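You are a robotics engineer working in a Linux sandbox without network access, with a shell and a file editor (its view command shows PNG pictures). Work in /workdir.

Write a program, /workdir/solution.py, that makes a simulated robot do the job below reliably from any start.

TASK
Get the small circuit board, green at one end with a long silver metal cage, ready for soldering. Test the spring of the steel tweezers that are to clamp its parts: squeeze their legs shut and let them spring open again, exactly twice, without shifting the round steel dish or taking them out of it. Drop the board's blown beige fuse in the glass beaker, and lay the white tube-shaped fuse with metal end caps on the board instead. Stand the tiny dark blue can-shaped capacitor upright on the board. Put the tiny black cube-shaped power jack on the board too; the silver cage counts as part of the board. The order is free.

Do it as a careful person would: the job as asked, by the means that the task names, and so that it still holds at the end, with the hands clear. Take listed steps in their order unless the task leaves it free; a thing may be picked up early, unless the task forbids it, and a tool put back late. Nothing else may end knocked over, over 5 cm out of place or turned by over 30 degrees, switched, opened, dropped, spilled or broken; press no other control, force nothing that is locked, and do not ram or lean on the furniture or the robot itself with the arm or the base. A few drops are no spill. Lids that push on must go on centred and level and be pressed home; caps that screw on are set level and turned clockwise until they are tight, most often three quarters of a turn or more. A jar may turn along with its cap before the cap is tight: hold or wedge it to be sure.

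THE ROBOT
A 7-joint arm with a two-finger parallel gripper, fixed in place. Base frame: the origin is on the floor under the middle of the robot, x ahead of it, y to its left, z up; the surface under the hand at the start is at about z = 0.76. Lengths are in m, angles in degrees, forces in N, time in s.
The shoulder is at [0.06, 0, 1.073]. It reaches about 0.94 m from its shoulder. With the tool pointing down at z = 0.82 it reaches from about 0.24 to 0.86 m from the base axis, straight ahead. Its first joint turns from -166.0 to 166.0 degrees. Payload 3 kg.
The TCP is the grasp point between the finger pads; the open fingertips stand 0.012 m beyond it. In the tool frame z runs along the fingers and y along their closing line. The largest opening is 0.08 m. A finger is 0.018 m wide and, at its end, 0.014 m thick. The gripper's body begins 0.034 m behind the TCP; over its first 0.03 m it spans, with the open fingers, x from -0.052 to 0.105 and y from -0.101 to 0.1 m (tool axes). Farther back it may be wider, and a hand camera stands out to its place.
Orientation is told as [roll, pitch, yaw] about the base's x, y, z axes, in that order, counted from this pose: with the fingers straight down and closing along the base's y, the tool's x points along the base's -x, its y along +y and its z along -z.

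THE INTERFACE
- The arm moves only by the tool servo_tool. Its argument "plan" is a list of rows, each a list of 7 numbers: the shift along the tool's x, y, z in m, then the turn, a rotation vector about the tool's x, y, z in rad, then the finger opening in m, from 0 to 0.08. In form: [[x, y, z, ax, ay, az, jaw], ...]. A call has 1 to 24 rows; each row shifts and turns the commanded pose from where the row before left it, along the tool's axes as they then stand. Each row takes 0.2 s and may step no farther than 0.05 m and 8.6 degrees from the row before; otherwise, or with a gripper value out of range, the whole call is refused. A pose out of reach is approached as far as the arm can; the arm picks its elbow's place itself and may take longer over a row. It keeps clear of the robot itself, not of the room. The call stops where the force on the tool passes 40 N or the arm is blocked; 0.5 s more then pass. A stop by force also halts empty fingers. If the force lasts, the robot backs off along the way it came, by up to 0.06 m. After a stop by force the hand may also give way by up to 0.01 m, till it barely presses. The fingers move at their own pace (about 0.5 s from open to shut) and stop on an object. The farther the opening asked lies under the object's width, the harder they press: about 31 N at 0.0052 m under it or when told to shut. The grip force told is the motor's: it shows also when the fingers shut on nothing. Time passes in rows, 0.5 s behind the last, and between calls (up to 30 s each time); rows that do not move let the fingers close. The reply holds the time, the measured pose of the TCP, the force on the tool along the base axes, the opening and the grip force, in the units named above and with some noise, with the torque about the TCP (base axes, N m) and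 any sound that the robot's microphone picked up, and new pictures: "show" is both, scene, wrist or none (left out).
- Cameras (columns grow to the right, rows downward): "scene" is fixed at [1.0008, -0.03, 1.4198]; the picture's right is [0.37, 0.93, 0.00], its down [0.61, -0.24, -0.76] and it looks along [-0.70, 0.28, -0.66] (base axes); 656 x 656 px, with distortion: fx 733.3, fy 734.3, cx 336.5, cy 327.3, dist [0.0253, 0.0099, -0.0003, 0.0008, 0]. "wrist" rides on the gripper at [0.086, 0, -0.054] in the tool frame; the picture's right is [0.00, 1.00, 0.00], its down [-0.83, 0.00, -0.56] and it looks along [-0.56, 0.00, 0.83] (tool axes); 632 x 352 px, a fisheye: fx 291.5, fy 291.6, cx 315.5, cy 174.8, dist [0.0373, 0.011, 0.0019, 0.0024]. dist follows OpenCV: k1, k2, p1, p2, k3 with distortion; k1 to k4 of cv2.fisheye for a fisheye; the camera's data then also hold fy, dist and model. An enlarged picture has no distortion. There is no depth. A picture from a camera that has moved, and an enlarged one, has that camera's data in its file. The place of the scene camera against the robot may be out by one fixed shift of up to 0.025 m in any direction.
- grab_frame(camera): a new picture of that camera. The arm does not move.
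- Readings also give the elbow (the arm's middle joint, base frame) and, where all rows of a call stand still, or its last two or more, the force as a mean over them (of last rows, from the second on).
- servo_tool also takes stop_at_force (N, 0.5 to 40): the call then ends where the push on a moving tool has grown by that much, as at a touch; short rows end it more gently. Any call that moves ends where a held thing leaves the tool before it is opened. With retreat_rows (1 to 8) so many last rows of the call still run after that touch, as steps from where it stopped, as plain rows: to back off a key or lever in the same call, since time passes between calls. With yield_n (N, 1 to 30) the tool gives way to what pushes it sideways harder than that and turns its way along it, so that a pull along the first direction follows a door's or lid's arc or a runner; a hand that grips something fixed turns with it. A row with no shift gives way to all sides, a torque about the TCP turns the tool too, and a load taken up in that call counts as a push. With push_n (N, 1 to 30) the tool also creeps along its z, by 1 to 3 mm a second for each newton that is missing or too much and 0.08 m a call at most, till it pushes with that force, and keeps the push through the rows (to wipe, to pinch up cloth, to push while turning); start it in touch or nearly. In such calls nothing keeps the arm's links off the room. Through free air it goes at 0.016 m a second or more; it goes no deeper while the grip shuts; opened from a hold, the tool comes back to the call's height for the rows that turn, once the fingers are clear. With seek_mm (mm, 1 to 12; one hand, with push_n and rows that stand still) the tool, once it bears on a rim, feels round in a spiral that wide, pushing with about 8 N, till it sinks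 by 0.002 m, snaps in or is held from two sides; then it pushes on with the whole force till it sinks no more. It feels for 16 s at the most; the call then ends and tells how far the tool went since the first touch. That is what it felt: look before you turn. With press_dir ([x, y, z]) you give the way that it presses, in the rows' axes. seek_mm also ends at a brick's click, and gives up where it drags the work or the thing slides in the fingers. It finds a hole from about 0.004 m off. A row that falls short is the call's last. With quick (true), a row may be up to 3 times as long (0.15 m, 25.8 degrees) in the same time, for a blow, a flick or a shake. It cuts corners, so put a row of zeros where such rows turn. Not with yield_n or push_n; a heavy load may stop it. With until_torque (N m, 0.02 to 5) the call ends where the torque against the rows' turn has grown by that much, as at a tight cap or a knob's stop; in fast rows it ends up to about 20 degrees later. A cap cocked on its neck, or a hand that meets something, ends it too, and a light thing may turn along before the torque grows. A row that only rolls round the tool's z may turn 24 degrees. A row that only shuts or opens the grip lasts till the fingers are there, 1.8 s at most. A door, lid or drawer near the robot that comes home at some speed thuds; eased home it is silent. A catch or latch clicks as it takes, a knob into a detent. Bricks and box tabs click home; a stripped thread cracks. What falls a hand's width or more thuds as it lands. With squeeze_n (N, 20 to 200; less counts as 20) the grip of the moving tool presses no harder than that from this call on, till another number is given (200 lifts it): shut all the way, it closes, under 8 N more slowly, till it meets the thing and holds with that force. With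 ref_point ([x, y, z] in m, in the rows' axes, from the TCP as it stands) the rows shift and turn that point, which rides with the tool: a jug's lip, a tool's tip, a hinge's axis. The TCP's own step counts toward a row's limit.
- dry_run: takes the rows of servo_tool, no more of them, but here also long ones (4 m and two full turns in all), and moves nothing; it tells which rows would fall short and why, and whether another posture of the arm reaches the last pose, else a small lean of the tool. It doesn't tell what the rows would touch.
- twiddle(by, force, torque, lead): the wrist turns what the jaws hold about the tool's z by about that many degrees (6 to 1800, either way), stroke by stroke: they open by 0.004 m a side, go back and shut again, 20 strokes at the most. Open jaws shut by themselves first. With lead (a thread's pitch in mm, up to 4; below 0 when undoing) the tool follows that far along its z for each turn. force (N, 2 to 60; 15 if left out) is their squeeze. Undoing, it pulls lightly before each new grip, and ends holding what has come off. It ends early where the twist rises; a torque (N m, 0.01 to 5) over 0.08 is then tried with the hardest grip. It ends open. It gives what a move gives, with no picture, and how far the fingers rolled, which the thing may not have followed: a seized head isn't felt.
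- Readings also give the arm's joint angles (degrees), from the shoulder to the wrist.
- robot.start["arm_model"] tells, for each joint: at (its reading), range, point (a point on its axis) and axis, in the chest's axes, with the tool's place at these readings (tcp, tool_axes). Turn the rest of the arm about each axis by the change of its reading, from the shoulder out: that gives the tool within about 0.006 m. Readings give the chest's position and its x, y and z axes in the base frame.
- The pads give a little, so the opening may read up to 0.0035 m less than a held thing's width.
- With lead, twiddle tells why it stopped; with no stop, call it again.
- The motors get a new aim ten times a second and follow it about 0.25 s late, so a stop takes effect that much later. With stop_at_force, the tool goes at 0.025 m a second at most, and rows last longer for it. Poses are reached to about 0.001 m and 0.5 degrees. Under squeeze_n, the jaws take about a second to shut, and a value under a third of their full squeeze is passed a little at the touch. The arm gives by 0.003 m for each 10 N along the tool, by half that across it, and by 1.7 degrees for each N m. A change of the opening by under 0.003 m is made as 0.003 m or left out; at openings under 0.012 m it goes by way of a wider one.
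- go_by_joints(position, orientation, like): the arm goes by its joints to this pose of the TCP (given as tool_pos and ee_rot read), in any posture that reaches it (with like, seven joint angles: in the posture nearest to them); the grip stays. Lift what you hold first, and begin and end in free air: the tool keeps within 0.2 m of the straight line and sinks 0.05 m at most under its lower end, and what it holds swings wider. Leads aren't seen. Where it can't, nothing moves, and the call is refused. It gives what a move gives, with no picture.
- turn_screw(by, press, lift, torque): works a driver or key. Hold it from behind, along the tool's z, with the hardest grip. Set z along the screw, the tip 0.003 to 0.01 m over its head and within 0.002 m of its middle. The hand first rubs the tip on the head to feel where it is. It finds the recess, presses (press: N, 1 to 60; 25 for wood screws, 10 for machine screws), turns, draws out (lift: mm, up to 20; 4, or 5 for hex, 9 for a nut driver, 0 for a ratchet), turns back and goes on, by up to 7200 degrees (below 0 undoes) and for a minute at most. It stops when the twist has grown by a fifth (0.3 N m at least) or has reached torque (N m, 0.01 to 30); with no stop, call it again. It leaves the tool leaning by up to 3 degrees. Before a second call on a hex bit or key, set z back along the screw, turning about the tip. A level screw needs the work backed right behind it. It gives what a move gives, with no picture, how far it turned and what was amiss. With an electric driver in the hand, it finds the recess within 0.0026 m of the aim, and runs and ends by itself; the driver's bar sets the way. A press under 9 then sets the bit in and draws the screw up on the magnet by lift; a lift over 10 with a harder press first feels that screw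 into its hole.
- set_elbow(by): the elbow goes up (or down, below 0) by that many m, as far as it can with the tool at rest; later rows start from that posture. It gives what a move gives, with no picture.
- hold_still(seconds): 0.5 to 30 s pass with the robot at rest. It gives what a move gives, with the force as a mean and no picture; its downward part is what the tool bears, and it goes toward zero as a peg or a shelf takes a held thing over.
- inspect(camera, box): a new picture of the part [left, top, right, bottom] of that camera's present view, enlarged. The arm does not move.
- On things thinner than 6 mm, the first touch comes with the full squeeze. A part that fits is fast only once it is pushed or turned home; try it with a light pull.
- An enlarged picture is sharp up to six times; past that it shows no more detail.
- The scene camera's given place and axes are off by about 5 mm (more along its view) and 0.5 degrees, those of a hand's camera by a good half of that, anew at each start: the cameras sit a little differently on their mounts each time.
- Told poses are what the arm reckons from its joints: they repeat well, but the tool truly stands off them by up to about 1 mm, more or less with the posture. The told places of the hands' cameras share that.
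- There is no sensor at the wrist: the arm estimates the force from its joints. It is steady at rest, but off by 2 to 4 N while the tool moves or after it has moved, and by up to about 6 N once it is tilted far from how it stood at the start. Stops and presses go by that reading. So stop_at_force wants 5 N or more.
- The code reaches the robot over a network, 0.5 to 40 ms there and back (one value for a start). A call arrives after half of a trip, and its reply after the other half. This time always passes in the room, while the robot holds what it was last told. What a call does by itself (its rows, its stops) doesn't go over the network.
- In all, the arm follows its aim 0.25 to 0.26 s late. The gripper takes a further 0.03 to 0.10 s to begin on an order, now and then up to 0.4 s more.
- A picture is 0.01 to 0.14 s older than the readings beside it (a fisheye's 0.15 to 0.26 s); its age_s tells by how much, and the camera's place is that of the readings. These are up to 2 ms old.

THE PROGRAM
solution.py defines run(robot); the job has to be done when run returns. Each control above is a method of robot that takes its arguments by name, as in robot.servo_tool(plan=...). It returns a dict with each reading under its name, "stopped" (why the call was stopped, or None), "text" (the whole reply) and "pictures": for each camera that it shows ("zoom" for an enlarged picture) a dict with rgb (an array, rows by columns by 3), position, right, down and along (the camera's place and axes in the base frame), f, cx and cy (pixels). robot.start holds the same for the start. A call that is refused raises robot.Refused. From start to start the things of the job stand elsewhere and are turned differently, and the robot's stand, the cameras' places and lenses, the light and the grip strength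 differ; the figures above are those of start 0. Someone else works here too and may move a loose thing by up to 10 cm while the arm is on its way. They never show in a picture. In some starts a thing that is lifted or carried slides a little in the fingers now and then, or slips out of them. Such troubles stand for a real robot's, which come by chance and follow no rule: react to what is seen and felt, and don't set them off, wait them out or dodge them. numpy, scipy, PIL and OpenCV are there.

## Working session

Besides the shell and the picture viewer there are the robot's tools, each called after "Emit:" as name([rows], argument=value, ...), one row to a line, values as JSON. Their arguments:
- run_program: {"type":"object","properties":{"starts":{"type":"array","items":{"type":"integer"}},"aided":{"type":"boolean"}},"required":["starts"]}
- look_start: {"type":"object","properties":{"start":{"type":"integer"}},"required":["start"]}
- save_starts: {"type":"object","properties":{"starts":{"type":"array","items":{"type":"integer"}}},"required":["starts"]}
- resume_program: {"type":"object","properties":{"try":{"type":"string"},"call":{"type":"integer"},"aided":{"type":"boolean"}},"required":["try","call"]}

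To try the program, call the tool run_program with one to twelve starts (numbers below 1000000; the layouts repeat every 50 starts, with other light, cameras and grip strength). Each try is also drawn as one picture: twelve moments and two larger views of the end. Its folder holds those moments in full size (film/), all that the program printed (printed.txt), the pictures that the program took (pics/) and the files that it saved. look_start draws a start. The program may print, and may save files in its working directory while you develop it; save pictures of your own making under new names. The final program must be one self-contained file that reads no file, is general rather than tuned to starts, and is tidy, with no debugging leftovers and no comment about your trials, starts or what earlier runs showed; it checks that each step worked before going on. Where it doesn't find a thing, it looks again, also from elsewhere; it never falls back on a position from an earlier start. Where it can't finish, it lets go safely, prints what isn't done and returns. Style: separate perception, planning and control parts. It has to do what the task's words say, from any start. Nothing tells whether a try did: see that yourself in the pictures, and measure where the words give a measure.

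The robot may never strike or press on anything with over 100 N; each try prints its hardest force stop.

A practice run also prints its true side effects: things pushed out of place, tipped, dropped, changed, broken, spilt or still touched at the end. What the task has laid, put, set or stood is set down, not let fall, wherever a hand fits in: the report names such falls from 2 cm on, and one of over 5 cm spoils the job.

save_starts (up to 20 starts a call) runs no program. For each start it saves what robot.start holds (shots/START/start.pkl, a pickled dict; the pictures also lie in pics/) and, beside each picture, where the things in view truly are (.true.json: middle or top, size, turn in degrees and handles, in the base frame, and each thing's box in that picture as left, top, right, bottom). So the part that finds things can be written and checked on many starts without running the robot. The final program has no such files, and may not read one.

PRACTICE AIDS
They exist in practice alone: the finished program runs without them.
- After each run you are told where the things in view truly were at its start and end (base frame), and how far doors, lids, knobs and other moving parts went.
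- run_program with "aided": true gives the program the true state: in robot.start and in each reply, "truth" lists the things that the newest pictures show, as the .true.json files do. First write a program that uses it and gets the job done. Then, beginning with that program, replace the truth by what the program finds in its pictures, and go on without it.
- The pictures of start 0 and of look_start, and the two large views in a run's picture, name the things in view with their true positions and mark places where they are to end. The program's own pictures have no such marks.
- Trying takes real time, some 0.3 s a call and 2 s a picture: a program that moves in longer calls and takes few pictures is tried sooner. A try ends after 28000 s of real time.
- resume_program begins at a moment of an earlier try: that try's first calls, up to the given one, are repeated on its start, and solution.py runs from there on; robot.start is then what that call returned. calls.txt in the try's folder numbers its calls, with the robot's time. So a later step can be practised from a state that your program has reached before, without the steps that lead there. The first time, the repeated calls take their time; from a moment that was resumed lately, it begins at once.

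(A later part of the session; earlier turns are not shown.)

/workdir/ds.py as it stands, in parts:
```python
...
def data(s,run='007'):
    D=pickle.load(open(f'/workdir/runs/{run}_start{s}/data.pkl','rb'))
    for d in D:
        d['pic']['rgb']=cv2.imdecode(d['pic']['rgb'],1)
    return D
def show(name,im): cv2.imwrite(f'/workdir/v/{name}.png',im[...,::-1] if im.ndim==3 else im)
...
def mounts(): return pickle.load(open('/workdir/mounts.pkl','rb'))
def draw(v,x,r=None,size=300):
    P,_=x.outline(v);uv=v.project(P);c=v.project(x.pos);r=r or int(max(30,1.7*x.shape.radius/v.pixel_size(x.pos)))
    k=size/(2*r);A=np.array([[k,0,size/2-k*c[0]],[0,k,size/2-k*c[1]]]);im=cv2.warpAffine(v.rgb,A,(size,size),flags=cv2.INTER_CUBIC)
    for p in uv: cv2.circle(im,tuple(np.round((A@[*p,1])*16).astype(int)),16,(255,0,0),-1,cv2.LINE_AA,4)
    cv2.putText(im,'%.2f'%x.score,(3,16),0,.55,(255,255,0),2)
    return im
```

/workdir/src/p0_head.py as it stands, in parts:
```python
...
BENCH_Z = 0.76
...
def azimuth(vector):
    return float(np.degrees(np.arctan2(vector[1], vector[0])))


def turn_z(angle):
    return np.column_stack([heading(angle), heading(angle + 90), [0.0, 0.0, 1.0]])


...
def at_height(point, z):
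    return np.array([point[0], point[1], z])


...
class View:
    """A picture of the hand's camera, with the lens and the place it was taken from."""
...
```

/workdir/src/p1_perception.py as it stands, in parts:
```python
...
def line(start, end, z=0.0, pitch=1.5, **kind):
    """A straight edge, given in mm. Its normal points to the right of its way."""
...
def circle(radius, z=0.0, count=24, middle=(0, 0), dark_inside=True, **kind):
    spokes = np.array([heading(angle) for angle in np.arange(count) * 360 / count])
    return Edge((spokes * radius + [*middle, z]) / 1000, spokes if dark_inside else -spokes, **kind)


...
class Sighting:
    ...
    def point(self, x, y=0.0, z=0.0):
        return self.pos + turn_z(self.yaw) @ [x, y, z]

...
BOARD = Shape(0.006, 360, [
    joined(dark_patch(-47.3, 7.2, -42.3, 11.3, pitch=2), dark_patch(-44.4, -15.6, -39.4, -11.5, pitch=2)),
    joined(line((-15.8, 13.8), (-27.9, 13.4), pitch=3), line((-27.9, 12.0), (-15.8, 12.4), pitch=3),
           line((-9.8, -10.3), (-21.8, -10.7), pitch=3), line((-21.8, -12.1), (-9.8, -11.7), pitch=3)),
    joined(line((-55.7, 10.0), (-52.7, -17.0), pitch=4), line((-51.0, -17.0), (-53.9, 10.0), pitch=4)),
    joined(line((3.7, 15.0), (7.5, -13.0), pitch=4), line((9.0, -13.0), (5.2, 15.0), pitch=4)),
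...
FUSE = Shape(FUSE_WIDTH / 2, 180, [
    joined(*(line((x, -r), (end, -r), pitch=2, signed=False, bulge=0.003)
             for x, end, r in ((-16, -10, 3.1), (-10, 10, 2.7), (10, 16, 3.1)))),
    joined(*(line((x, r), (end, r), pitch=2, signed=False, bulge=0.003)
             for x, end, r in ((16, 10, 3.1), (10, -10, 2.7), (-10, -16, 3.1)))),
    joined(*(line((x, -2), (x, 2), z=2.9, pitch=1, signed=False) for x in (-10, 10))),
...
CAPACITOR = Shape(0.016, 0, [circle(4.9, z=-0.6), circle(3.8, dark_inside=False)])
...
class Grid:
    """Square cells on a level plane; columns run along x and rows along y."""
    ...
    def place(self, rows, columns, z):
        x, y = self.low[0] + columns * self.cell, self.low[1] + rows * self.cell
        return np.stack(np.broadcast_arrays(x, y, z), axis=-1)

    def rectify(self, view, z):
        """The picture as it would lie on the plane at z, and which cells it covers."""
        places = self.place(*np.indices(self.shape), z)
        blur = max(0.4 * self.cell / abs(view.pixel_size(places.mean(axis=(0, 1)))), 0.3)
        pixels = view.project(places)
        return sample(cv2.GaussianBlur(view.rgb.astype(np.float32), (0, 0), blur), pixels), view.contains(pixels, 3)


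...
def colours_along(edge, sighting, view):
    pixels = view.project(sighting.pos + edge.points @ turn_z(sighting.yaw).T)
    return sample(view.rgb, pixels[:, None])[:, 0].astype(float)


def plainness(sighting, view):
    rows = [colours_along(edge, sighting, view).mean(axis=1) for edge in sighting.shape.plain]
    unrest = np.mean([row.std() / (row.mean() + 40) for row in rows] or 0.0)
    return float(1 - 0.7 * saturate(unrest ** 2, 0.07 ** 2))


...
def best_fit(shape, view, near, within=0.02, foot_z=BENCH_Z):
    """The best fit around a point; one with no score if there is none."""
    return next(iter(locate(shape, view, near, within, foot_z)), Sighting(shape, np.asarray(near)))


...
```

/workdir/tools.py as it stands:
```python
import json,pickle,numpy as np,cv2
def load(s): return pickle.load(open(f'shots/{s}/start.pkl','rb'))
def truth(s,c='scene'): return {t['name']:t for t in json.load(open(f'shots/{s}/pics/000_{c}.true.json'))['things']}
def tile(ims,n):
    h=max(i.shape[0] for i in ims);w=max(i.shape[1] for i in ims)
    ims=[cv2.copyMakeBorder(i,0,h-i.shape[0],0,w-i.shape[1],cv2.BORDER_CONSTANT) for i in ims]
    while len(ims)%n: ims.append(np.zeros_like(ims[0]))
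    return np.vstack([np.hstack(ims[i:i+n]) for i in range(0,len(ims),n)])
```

```bash
cd /workdir && cat >> src/p1_perception.py <<'E'


# ----------------------------------------------------------------------------------------------
# Perception: what stands in the way
# ----------------------------------------------------------------------------------------------

def relief(views, middle, half_width, cell, top_z):
    """Points on the things that stand on the bench, from views taken side by side at one height.

    Rectified onto a level plane, such views differ by a shift that tells a point's height.
    """
    grid = Grid(middle - half_width, middle + half_width, cell)
    eye, plane_z = views[0].pos, middle[2]

    def window(image):
        return cv2.blur(image, (9, 9))

    layers = []
    for view in views:
        image, covered = grid.rectify(view, plane_z)
        grey = cv2.GaussianBlur(np.log(image.mean(axis=2) + 15), (0, 0), 0.8)
        detail = (grey - cv2.GaussianBlur(grey, (0, 0), 3.0)) * cv2.erode(covered.astype(np.uint8), np.ones((7, 7)))
        layers.append((grey, detail))
    grey, detail = layers[0]
    rows, columns = np.nonzero(cv2.Canny(*(np.int16(1000 * cv2.Sobel(grey, -1, *way)) for way in ((1, 0), (0, 1))),
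                                         100, 200, L2gradient=True))
    if not len(rows):
        return np.empty((0, 3))
    power = window(detail ** 2)[rows, columns]
    baselines = [(view.pos - eye)[:2] / cell for view in views[1:]]
    scales = np.arange(0, (eye[2] - plane_z) / (eye[2] - top_z), 0.5 / np.linalg.norm(baselines, axis=1).max())
    match = np.ones((len(scales), len(rows)), np.float32)
    for i, scale in enumerate(scales):
        for baseline, (_, other) in zip(baselines, layers[1:]):
            shift = np.column_stack([np.eye(2), baseline * (scale - 1)])
            other = cv2.warpAffine(other, shift, grid.shape[::-1])
            alike = 2 * window(detail * other)[rows, columns] / (power + window(other ** 2)[rows, columns] + 1e-4)
            match[i] = np.minimum(match[i], alike)
    best = match.argmax(axis=0)
    rival = np.where(abs(np.arange(len(scales))[:, None] - best) > 8, match, -1).max(axis=0)
    sure = (match.max(axis=0) > 0.7) & (match.max(axis=0) > rival + 0.15) & (best > 0) & (best < len(scales) - 1)
    points = eye + (grid.place(rows, columns, plane_z) - eye)[sure] / scales[best[sure], None]
    points = points[points[:, 2] > BENCH_Z + 4 * cell + 0.002]
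    return points[cKDTree(points).query_ball_point(points, 7 * cell, return_length=True) >= 5]
E
cat > t4.py <<'E'
from ds import *
import time,sys
M=mounts();ims=[]
def plot(P,T,c,half=.25,size=450):
    im=np.full((size,size,3),255,np.uint8);k=size/(2*half)
    f=lambda p:tuple(np.round([size/2-(p[1]-c[1])*k,size/2-(p[0]-c[0])*k]).astype(int))
    for t in T.values():
        if 'size' in t and 'yaw' in t:
            q=[np.array(t['centre'])+turn_z(t['yaw'])@[a*t['size'][0]/2,b*t['size'][1]/2,0] for a,b in((1,1),(1,-1),(-1,-1),(-1,1))]
            cv2.polylines(im,[np.array([f(p) for p in q])],True,(150,150,150))
    for p in P[np.argsort(P[:,2])]:
        col=cv2.applyColorMap(np.uint8([[255*min(1,((p[2]-.76)/.25)**.5)]]),cv2.COLORMAP_JET)[0,0,::-1]
        cv2.circle(im,f(p),1,tuple(map(int,col)),-1)
    cv2.drawMarker(im,f(c),(255,0,255),0,8)
    return im
if __name__=='__main__':
 for s,n in ((2,'white ceramic fuse'),(2,'blue capacitor'),(4,'white ceramic fuse'),(10,'white ceramic fuse'),(10,'blue capacitor'),(15,'white ceramic fuse'),(5,'white ceramic fuse'),(3,'blue capacitor')):
    D=data(s);T=D[-1]['truth'];c=np.array(T[n]['centre']);sh=FUSE if 'fuse' in n else CAPACITOR
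    Z=[View(d['pic'],M[s]) for d in D if d['tag']=='scan '+n];F=[View(d['pic'],M[s]) for d in D if d['tag']=='frame '+n]
    X=[best_fit(sh,v,c).pos for v in Z];m=np.mean(X,0)
    for z,f,x in zip(Z,F,X): z.pos=z.pos+m-x;f.pos=f.pos+m-x
    t=time.time();A=relief(Z,at_height(m,.78),.13,.0005,.92);t1=time.time();B=relief(F,at_height(m,.85),.3,.0011,1.04)
    print(s,n,len(A),len(B),round(t1-t,1),round(time.time()-t1,1))
    ims+=[plot(A,T,c),plot(B,T,c)]
 show('a',tile(ims,4))
E
python t4.py
```

```text
2 white ceramic fuse 1739 5019 3.0 3.2
2 blue capacitor 880 4981 2.3 2.9
4 white ceramic fuse 2354 5767 2.5 2.2
10 white ceramic fuse 1461 5147 2.0 2.5
10 blue capacitor 587 5476 2.3 2.2
15 white ceramic fuse 2950 6742 2.0 2.2
5 white ceramic fuse 1520 4265 2.2 2.5
3 blue capacitor 1784 4656 1.7 2.0
```

View /workdir/v/a.png

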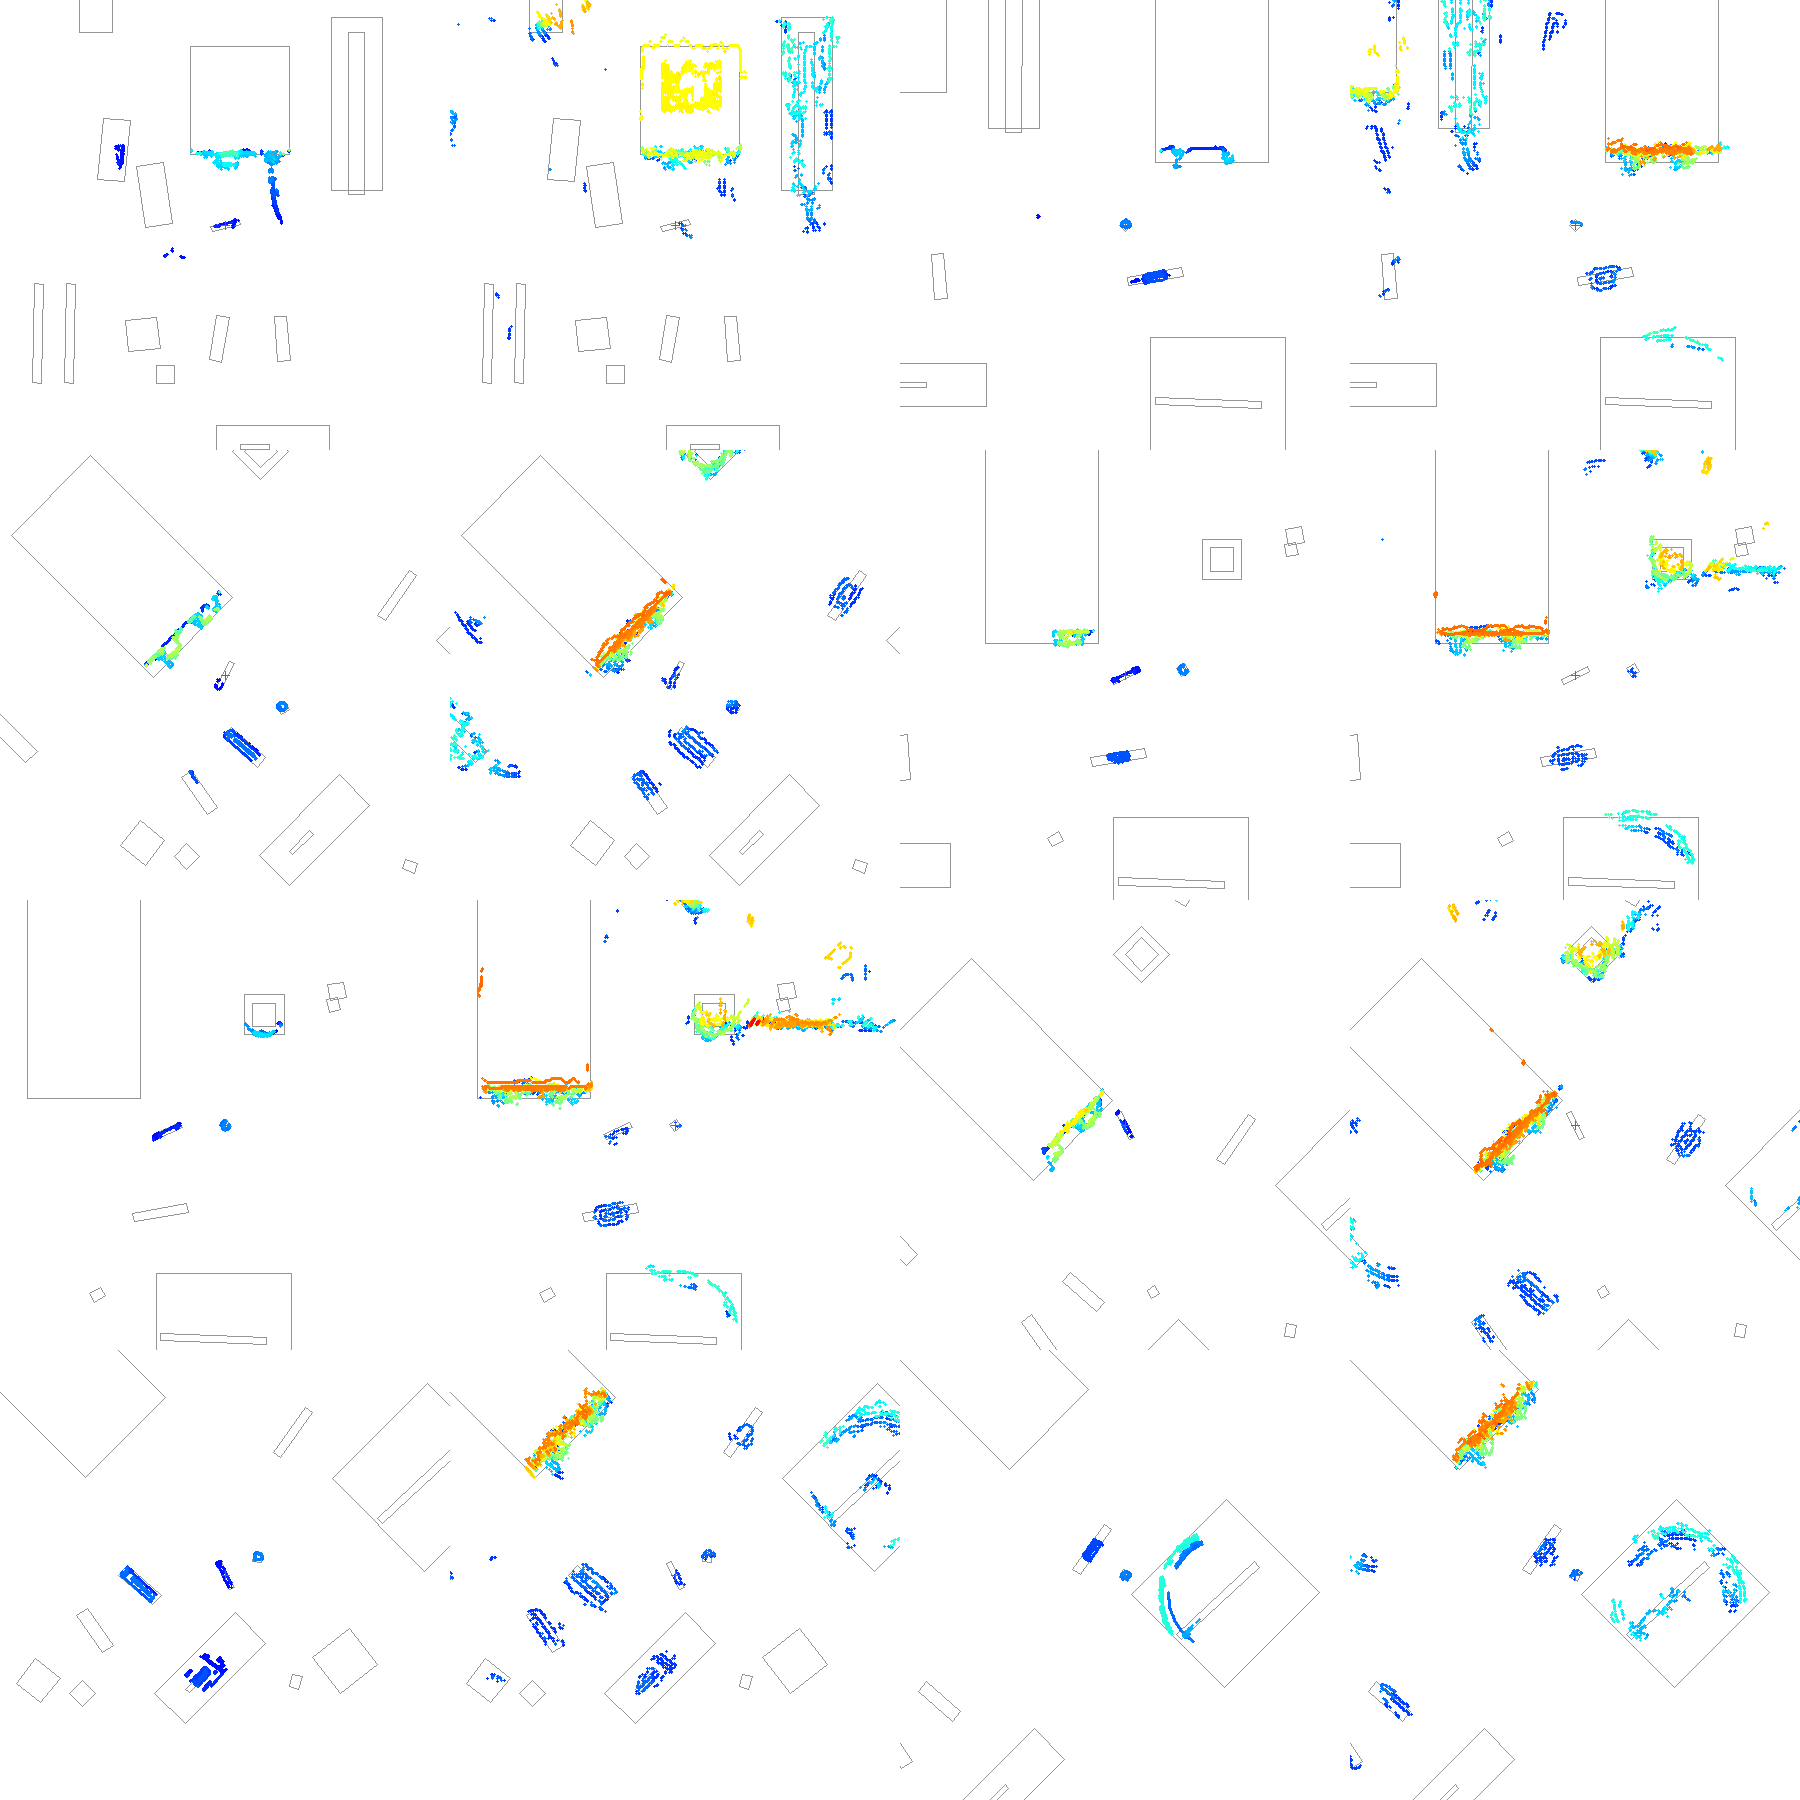

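```bash
cd /workdir && cat > t5.py <<'E'
from ds import *
ims=[]
for s,n in ((2,'blue capacitor'),(4,'white ceramic fuse'),(10,'blue capacitor'),(15,'white ceramic fuse')):
    D=data(s);d=[d for d in D if d['tag']=='frame '+n][0];ims.append(cv2.resize(d['pic']['rgb'],None,fx=1.5,fy=1.5,interpolation=cv2.INTER_CUBIC))
show('a',tile(ims,2))
E
python t5.py
```

```text
(no output)
```

View /workdir/v/a.png

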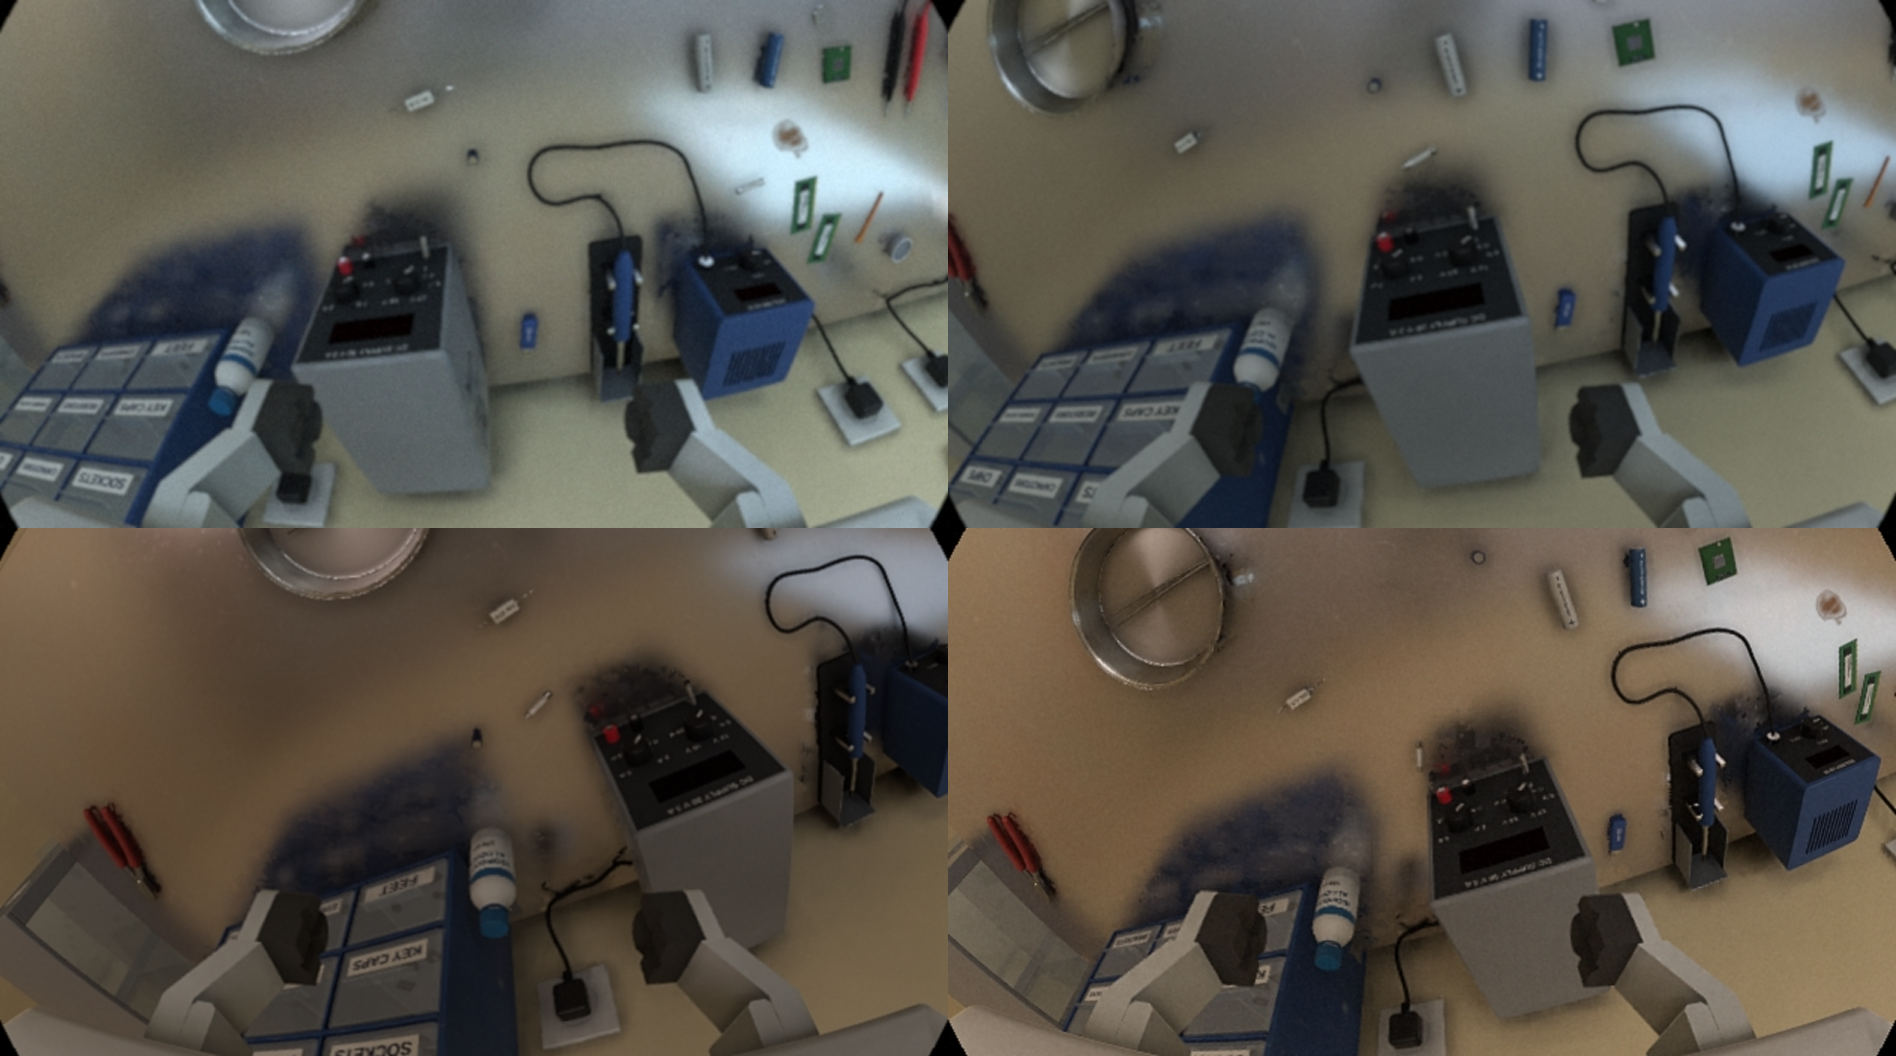

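```bash
cd /workdir && cat > t5.py <<'E'
from ds import *
M=mounts()
for s in M:
    D=data(s);T=D[-1]['truth']
    for n,fz,tags in (('beige ceramic fuse',.766,('calib','scan card slot board','hover beige ceramic fuse')),('white ceramic fuse',.76,('scan white ceramic fuse','hover white ceramic fuse'))):
        o=[];sc=[];cg=[]
        for d in D:
            if d['tag'] in tags:
                v=View(d['pic'],M[s]);x=best_fit(FUSE,v,np.array(T[n]['centre']),.01,fz)
                c=np.median(np.vstack([colours_along(e,x,v) for e in FUSE.plain]),0);o.append(np.log(c[0]/c[2]));sc.append(x.score)
        print(s,n[:5],np.round(o,2),c,np.round(sc,2))
E
python t5.py; python - <<'E'
import sys;sys.path.insert(0,'/workdir')
import os;os.chdir('/workdir')
from ds import *
from tools import truth
for s in range(20):
    T=truth(s);b=T['card slot board'];h=b['yaw']+90
    print(s,h,' '.join('%s(%.2f,%.2f)'%(n.split()[-1][:4],*(np.array(T[n]['centre'])@turn_z(h))[:2]) for n in ('card slot board','white ceramic fuse','blue capacitor','spare power jack','small glass beaker','bench power supply') if n in T))
E
```

```text
2 beige [0.19 0.2  0.19 0.14 0.16 0.18 0.2  0.2  0.17 0.22] [157. 155. 126.] [0.73 0.71 0.75 0.71 0.83 0.73 0.75 0.7  0.68 0.88]
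2 white [-0.08 -0.07 -0.08 -0.08] [179. 193. 194.] [0.79 0.72 0.79 0.72]
3 beige [0.45 0.47 0.34 0.31 0.46 0.44 0.43 0.4  0.43 0.49] [215. 190. 132.] [0.78 0.45 0.79 0.69 0.92 0.83 0.8  0.73 0.79 0.84]
3 white [0.1  0.12 0.08 0.1  0.17] [252. 244. 212.] [0.92 0.89 0.87 0.92 0.93]
4 beige [0.27 0.31 0.28 0.19 0.23 0.27 0.26 0.25 0.25 0.3 ] [141. 134. 104.] [0.75 0.58 0.72 0.69 0.78 0.72 0.69 0.67 0.71 0.82]
4 white [-0.03 -0.02 -0.02 -0.03 -0.02] [134. 141. 137.] [0.76 0.82 0.7  0.78 0.76]
5 beige [0.31 0.31 0.3  0.24 0.31 0.29 0.29 0.28 0.27 0.33] [135. 123.  97.] [0.82 0.4  0.78 0.65 0.61 0.72 0.75 0.67 0.71 0.76]
5 white [0.03 0.01 0.02 0.02 0.03] [132. 133. 128.] [0.71 0.78 0.84 0.74 0.9 ]
10 beige [0.53 0.53 0.52 0.48 0.51 0.52 0.52 0.52 0.51 0.56] [114.  93.  65.] [0.8  0.74 0.8  0.78 0.95 0.66 0.79 0.72 0.8  0.88]
10 white [0.25 0.24 0.25 0.24] [136. 122. 107.] [0.86 0.92 0.86 0.9 ]
15 beige [0.55 0.59 0.55 0.5  0.58 0.54 0.55 0.54 0.55 0.57] [169. 138.  96.] [0.8  0.43 0.83 0.68 0.58 0.8  0.83 0.71 0.79 0.79]
15 white [0.26 0.27 0.28 0.26] [159. 142. 123.] [0.86 0.81 0.8  0.77]
0 45.0 boar(0.57,0.00) fuse(0.73,-0.29) capa(0.69,-0.17) jack(0.40,-0.29) beak(0.39,-0.03)
1 45.0 boar(0.57,-0.08) fuse(0.63,-0.04) capa(0.68,-0.25) jack(0.61,-0.25) beak(0.38,0.11)
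2 0.0 boar(0.57,0.08) fuse(0.82,0.14) capa(0.75,-0.13) jack(0.45,-0.16) beak(0.38,0.09)
3 45.0 boar(0.57,0.03) fuse(0.74,0.09) capa(0.64,-0.23) jack(0.39,-0.07) beak(0.39,0.10)
4 45.0 boar(0.57,-0.12) fuse(0.76,-0.18) capa(0.69,-0.20) jack(0.47,-0.17) beak(0.56,0.09)
5 45.0 boar(0.57,-0.07) fuse(0.63,-0.15) capa(0.62,-0.19) jack(0.49,-0.12) beak(0.47,-0.18)
6 45.0 boar(0.57,-0.08) fuse(0.75,-0.26) capa(0.70,-0.14) jack(0.41,-0.09) beak(0.60,0.09)
7 0.0 boar(0.53,0.02) fuse(0.71,-0.26) capa(0.64,-0.14) jack(0.45,-0.15) beak(0.45,-0.00)
8 45.0 boar(0.62,-0.15) fuse(0.70,-0.47) capa(0.72,-0.29) jack(0.60,-0.29) beak(0.52,-0.01)
9 45.0 boar(0.57,0.06) fuse(0.77,-0.24) capa(0.67,-0.30) jack(0.60,-0.05) beak(0.46,-0.02)
10 0.0 boar(0.57,-0.06) fuse(0.78,-0.32) capa(0.79,-0.39) jack(0.60,-0.24) beak(0.60,0.15)
11 45.0 boar(0.57,0.17) fuse(0.80,0.16) capa(0.67,-0.03) jack(0.41,0.14) beak(0.44,0.05)
12 45.0 boar(0.57,-0.08) fuse(0.81,-0.30) capa(0.78,-0.19) jack(0.54,-0.20) beak(0.49,0.09)
13 45.0 boar(0.57,0.07) fuse(0.70,-0.11) capa(0.71,-0.23) jack(0.44,0.07) beak(0.45,0.18)
14 45.0 boar(0.62,0.01) fuse(0.78,-0.25) capa(0.67,-0.40) jack(0.54,0.02) beak(0.52,0.19)
15 45.0 boar(0.62,-0.16) fuse(0.84,-0.33) capa(0.69,-0.22) jack(0.55,-0.30) beak(0.43,-0.04)
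16 45.0 boar(0.54,0.02) fuse(0.78,-0.04) capa(0.69,-0.05) jack(0.42,-0.08) beak(0.53,0.15)
17 45.0 boar(0.52,0.07) fuse(0.67,-0.12) capa(0.73,-0.20) jack(0.33,-0.17) beak(0.42,0.04)
18 45.0 boar(0.62,-0.11) fuse(0.78,-0.00) capa(0.69,-0.25) jack(0.49,-0.12) beak(0.45,0.08)
19 45.0 boar(0.54,0.02) fuse(0.68,-0.10) capa(0.64,-0.39) jack(0.41,-0.21) beak(0.54,0.16)
```

```bash
cd /workdir && cat > t5.py <<'E'
from ds import *
M=mounts();ims=[]
for s in M:
    D=data(s);T=D[-1]['truth'];o=[]
    for i,d in enumerate(D):
        if d['tag'] in ('calib','scan card slot board'):
            v=View(d['pic'],M[s]);b=best_fit(BOARD,v,np.array(T['card slot board']['centre']))
            c=np.median(colours_along(line((-38,8),(0,9)),b,v),0);o.append(np.log(c[0]/c[2]))
            if i in(8,10):
                x=best_fit(FUSE,v,np.array(T['beige ceramic fuse']['centre']),.01,.766);ims.append(draw(v,x));print(((x.pos-b.point(-.02))*1e3).round(1),round(plainness(x,v),2),end=' ')
    print(s,np.round(o,2))
show('a',tile(ims,6))
E
python t5.py
```

```text
[ 0.2 -0.9  3.2] 1.0 [ 0.1 -0.7  3.2] 1.0 2 [ 0.    0.03  0.   -0.08 -0.08  0.    0.01  0.01 -0.02]
[1.  0.  3.2] 0.8 [ 0.6 -0.3  3.2] 1.0 3 [0.27 0.3  0.26 0.21 0.21 0.26 0.28 0.28 0.25]
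[ 1.1 -0.1  3.2] 0.99 [ 0.4 -0.5  3.2] 1.0 4 [0.09 0.08 0.1  0.03 0.02 0.1  0.1  0.11 0.08]
[ 5.1 -4.7  3.2] 0.62 [ 0.5 -0.5  3.2] 1.0 5 [0.1  0.12 0.11 0.07 0.03 0.12 0.14 0.13 0.11]
[ 0.2 -0.8  3.2] 1.0 [ 0.1 -0.6  3.2] 1.0 10 [0.31 0.33 0.31 0.27 0.24 0.33 0.33 0.35 0.3 ]
[1.3 0.3 3.2] 0.7 [ 0.5 -0.4  3.2] 1.0 15 [0.36 0.37 0.37 0.31 0.31 0.38 0.37 0.38 0.37]
```

View /workdir/v/a.png

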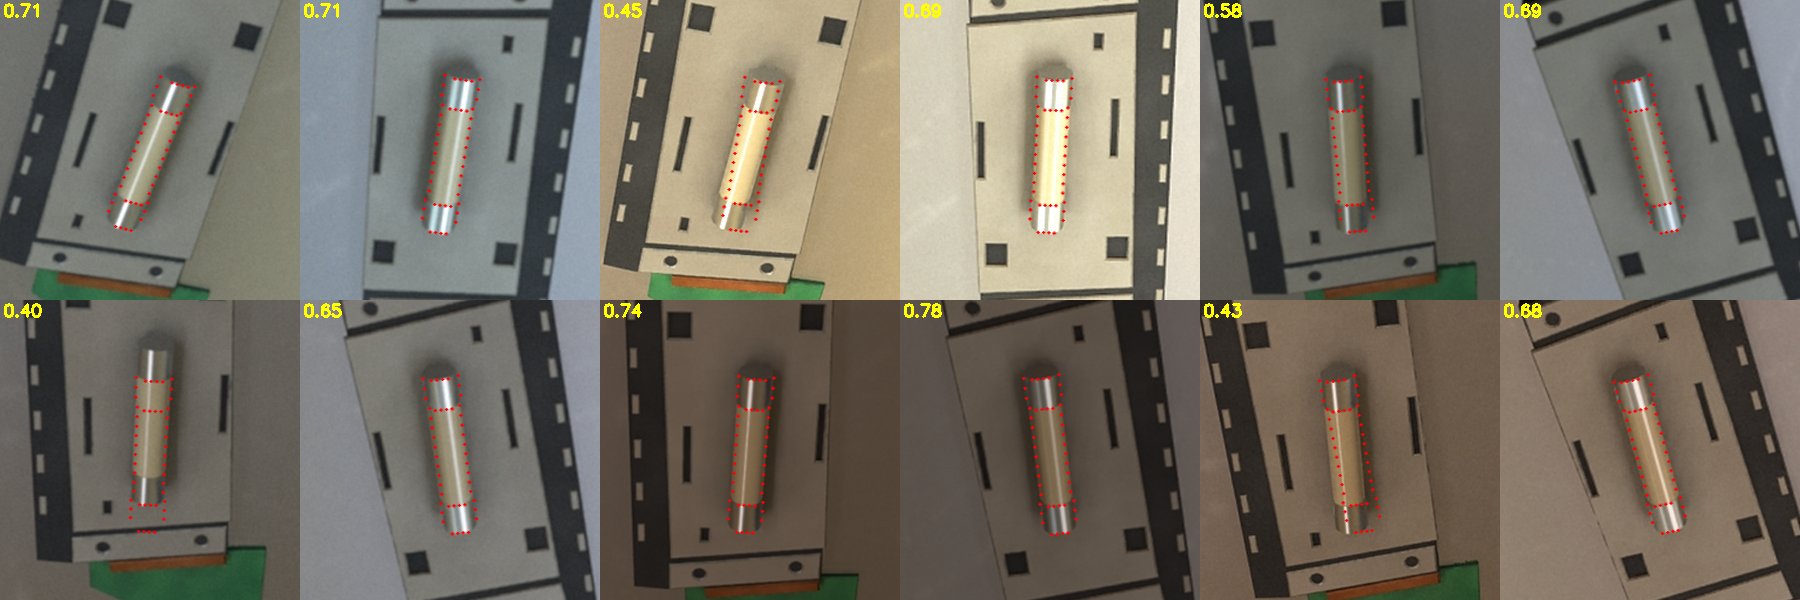

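```bash
cd /workdir && grep -n -i "squeeze\|stop_at\|jaw(" runs/006_start13/solution.py | head -20; grep -i -m3 "click" runs/00[3-6]*/printed.txt | head -4 | cut -c1-700; python -c "
from ds import *
T={}
for s in (4,10,15): T.update({k:v for k,v in data(s)[-1]['truth'].items() if s==10})
for k,t in T.items():
    if t.get('foot_top_z',[0,0])[1]>.8: print(k,t['centre'],t['size'],t['foot_top_z'])
from tools import load
for s in (0,2,7,10,14):
    p=load(s)['pictures']['scene'];a=np.array(p['along']);c=np.array(p['position']);q=c+a*(.76-c[2])/a[2];print(s,q,azimuth(q),load(s)['tool_pos'])
print(load(0).keys())
"
```

```text
33:        a.go(p+[0,0,.015]);a.go(p,step=.004,stop_at_force=6)
44:        a.go(p+[0,0,.008]);a.go(p-[0,0,.003],step=.0015,stop_at_force=5);print('   touch',np.round(1000*(a.p-p),1))
50:    a.go([c[0],c[1],.86]);a.go([c[0],c[1],.827],step=.005,stop_at_force=6);a.grip(0.011);print(a.r['text']);a.go([c[0],c[1],.87]);print(see('beige ceramic fuse'))
runs/003_start0/printed.txt:heard: click
runs/003_start0/printed.txt:heard: click
small glass beaker [0.602, 0.153, 0.788] [0.052, 0.051, 0.055] [0.76, 0.815]
steel parts dish [0.55, -0.385, 0.781] [0.15, 0.146, 0.042] [0.76, 0.802]
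alcohol bottle cap [0.91, -0.43, 0.873] [0.026, 0.026, 0.016] [0.865, 0.881]
soldering iron [0.94, -0.01, 0.793] [0.18, 0.018, 0.018] [0.784, 0.802]
bench power supply [0.928, -0.23, 0.835] [0.125, 0.223, 0.15] [0.76, 0.91]
alcohol bottle [0.91, -0.43, 0.819] [0.044, 0.044, 0.118] [0.76, 0.878]
spare data socket [0.921, -0.507, 0.971] [0.013, 0.014, 0.006] [0.967, 0.974]
spare E key cap [0.936, -0.511, 0.871] [0.018, 0.018, 0.003] [0.87, 0.873]
0 [0.29244678 0.24852626 0.76      ] 40.35845062647068 [0.3436, 0.3424, 1.1302]
2 [0.41528664 0.07788195 0.76      ] 10.621747664377839 [0.339, -0.3466, 1.1032]
7 [0.46427508 0.06174572 0.76      ] 7.575529482196292 [0.536, -0.0559, 1.102]
10 [ 0.53600124 -0.13233249  0.76      ] -13.868326780200091 [0.3523, -0.321, 1.0692]
14 [0.38617737 0.43054022 0.76      ] 48.10916353708933 [0.1304, 0.5175, 1.0789]
dict_keys(['stopped', 'text', 'clock', 'tool_pos', 'ee_rot', 'wrist_force', 'moment', 'opening', 'grasp_force', 'joint angles', 'elbow', 'chest position', 'chest axes', 'pictures', 'arm_model'])
```

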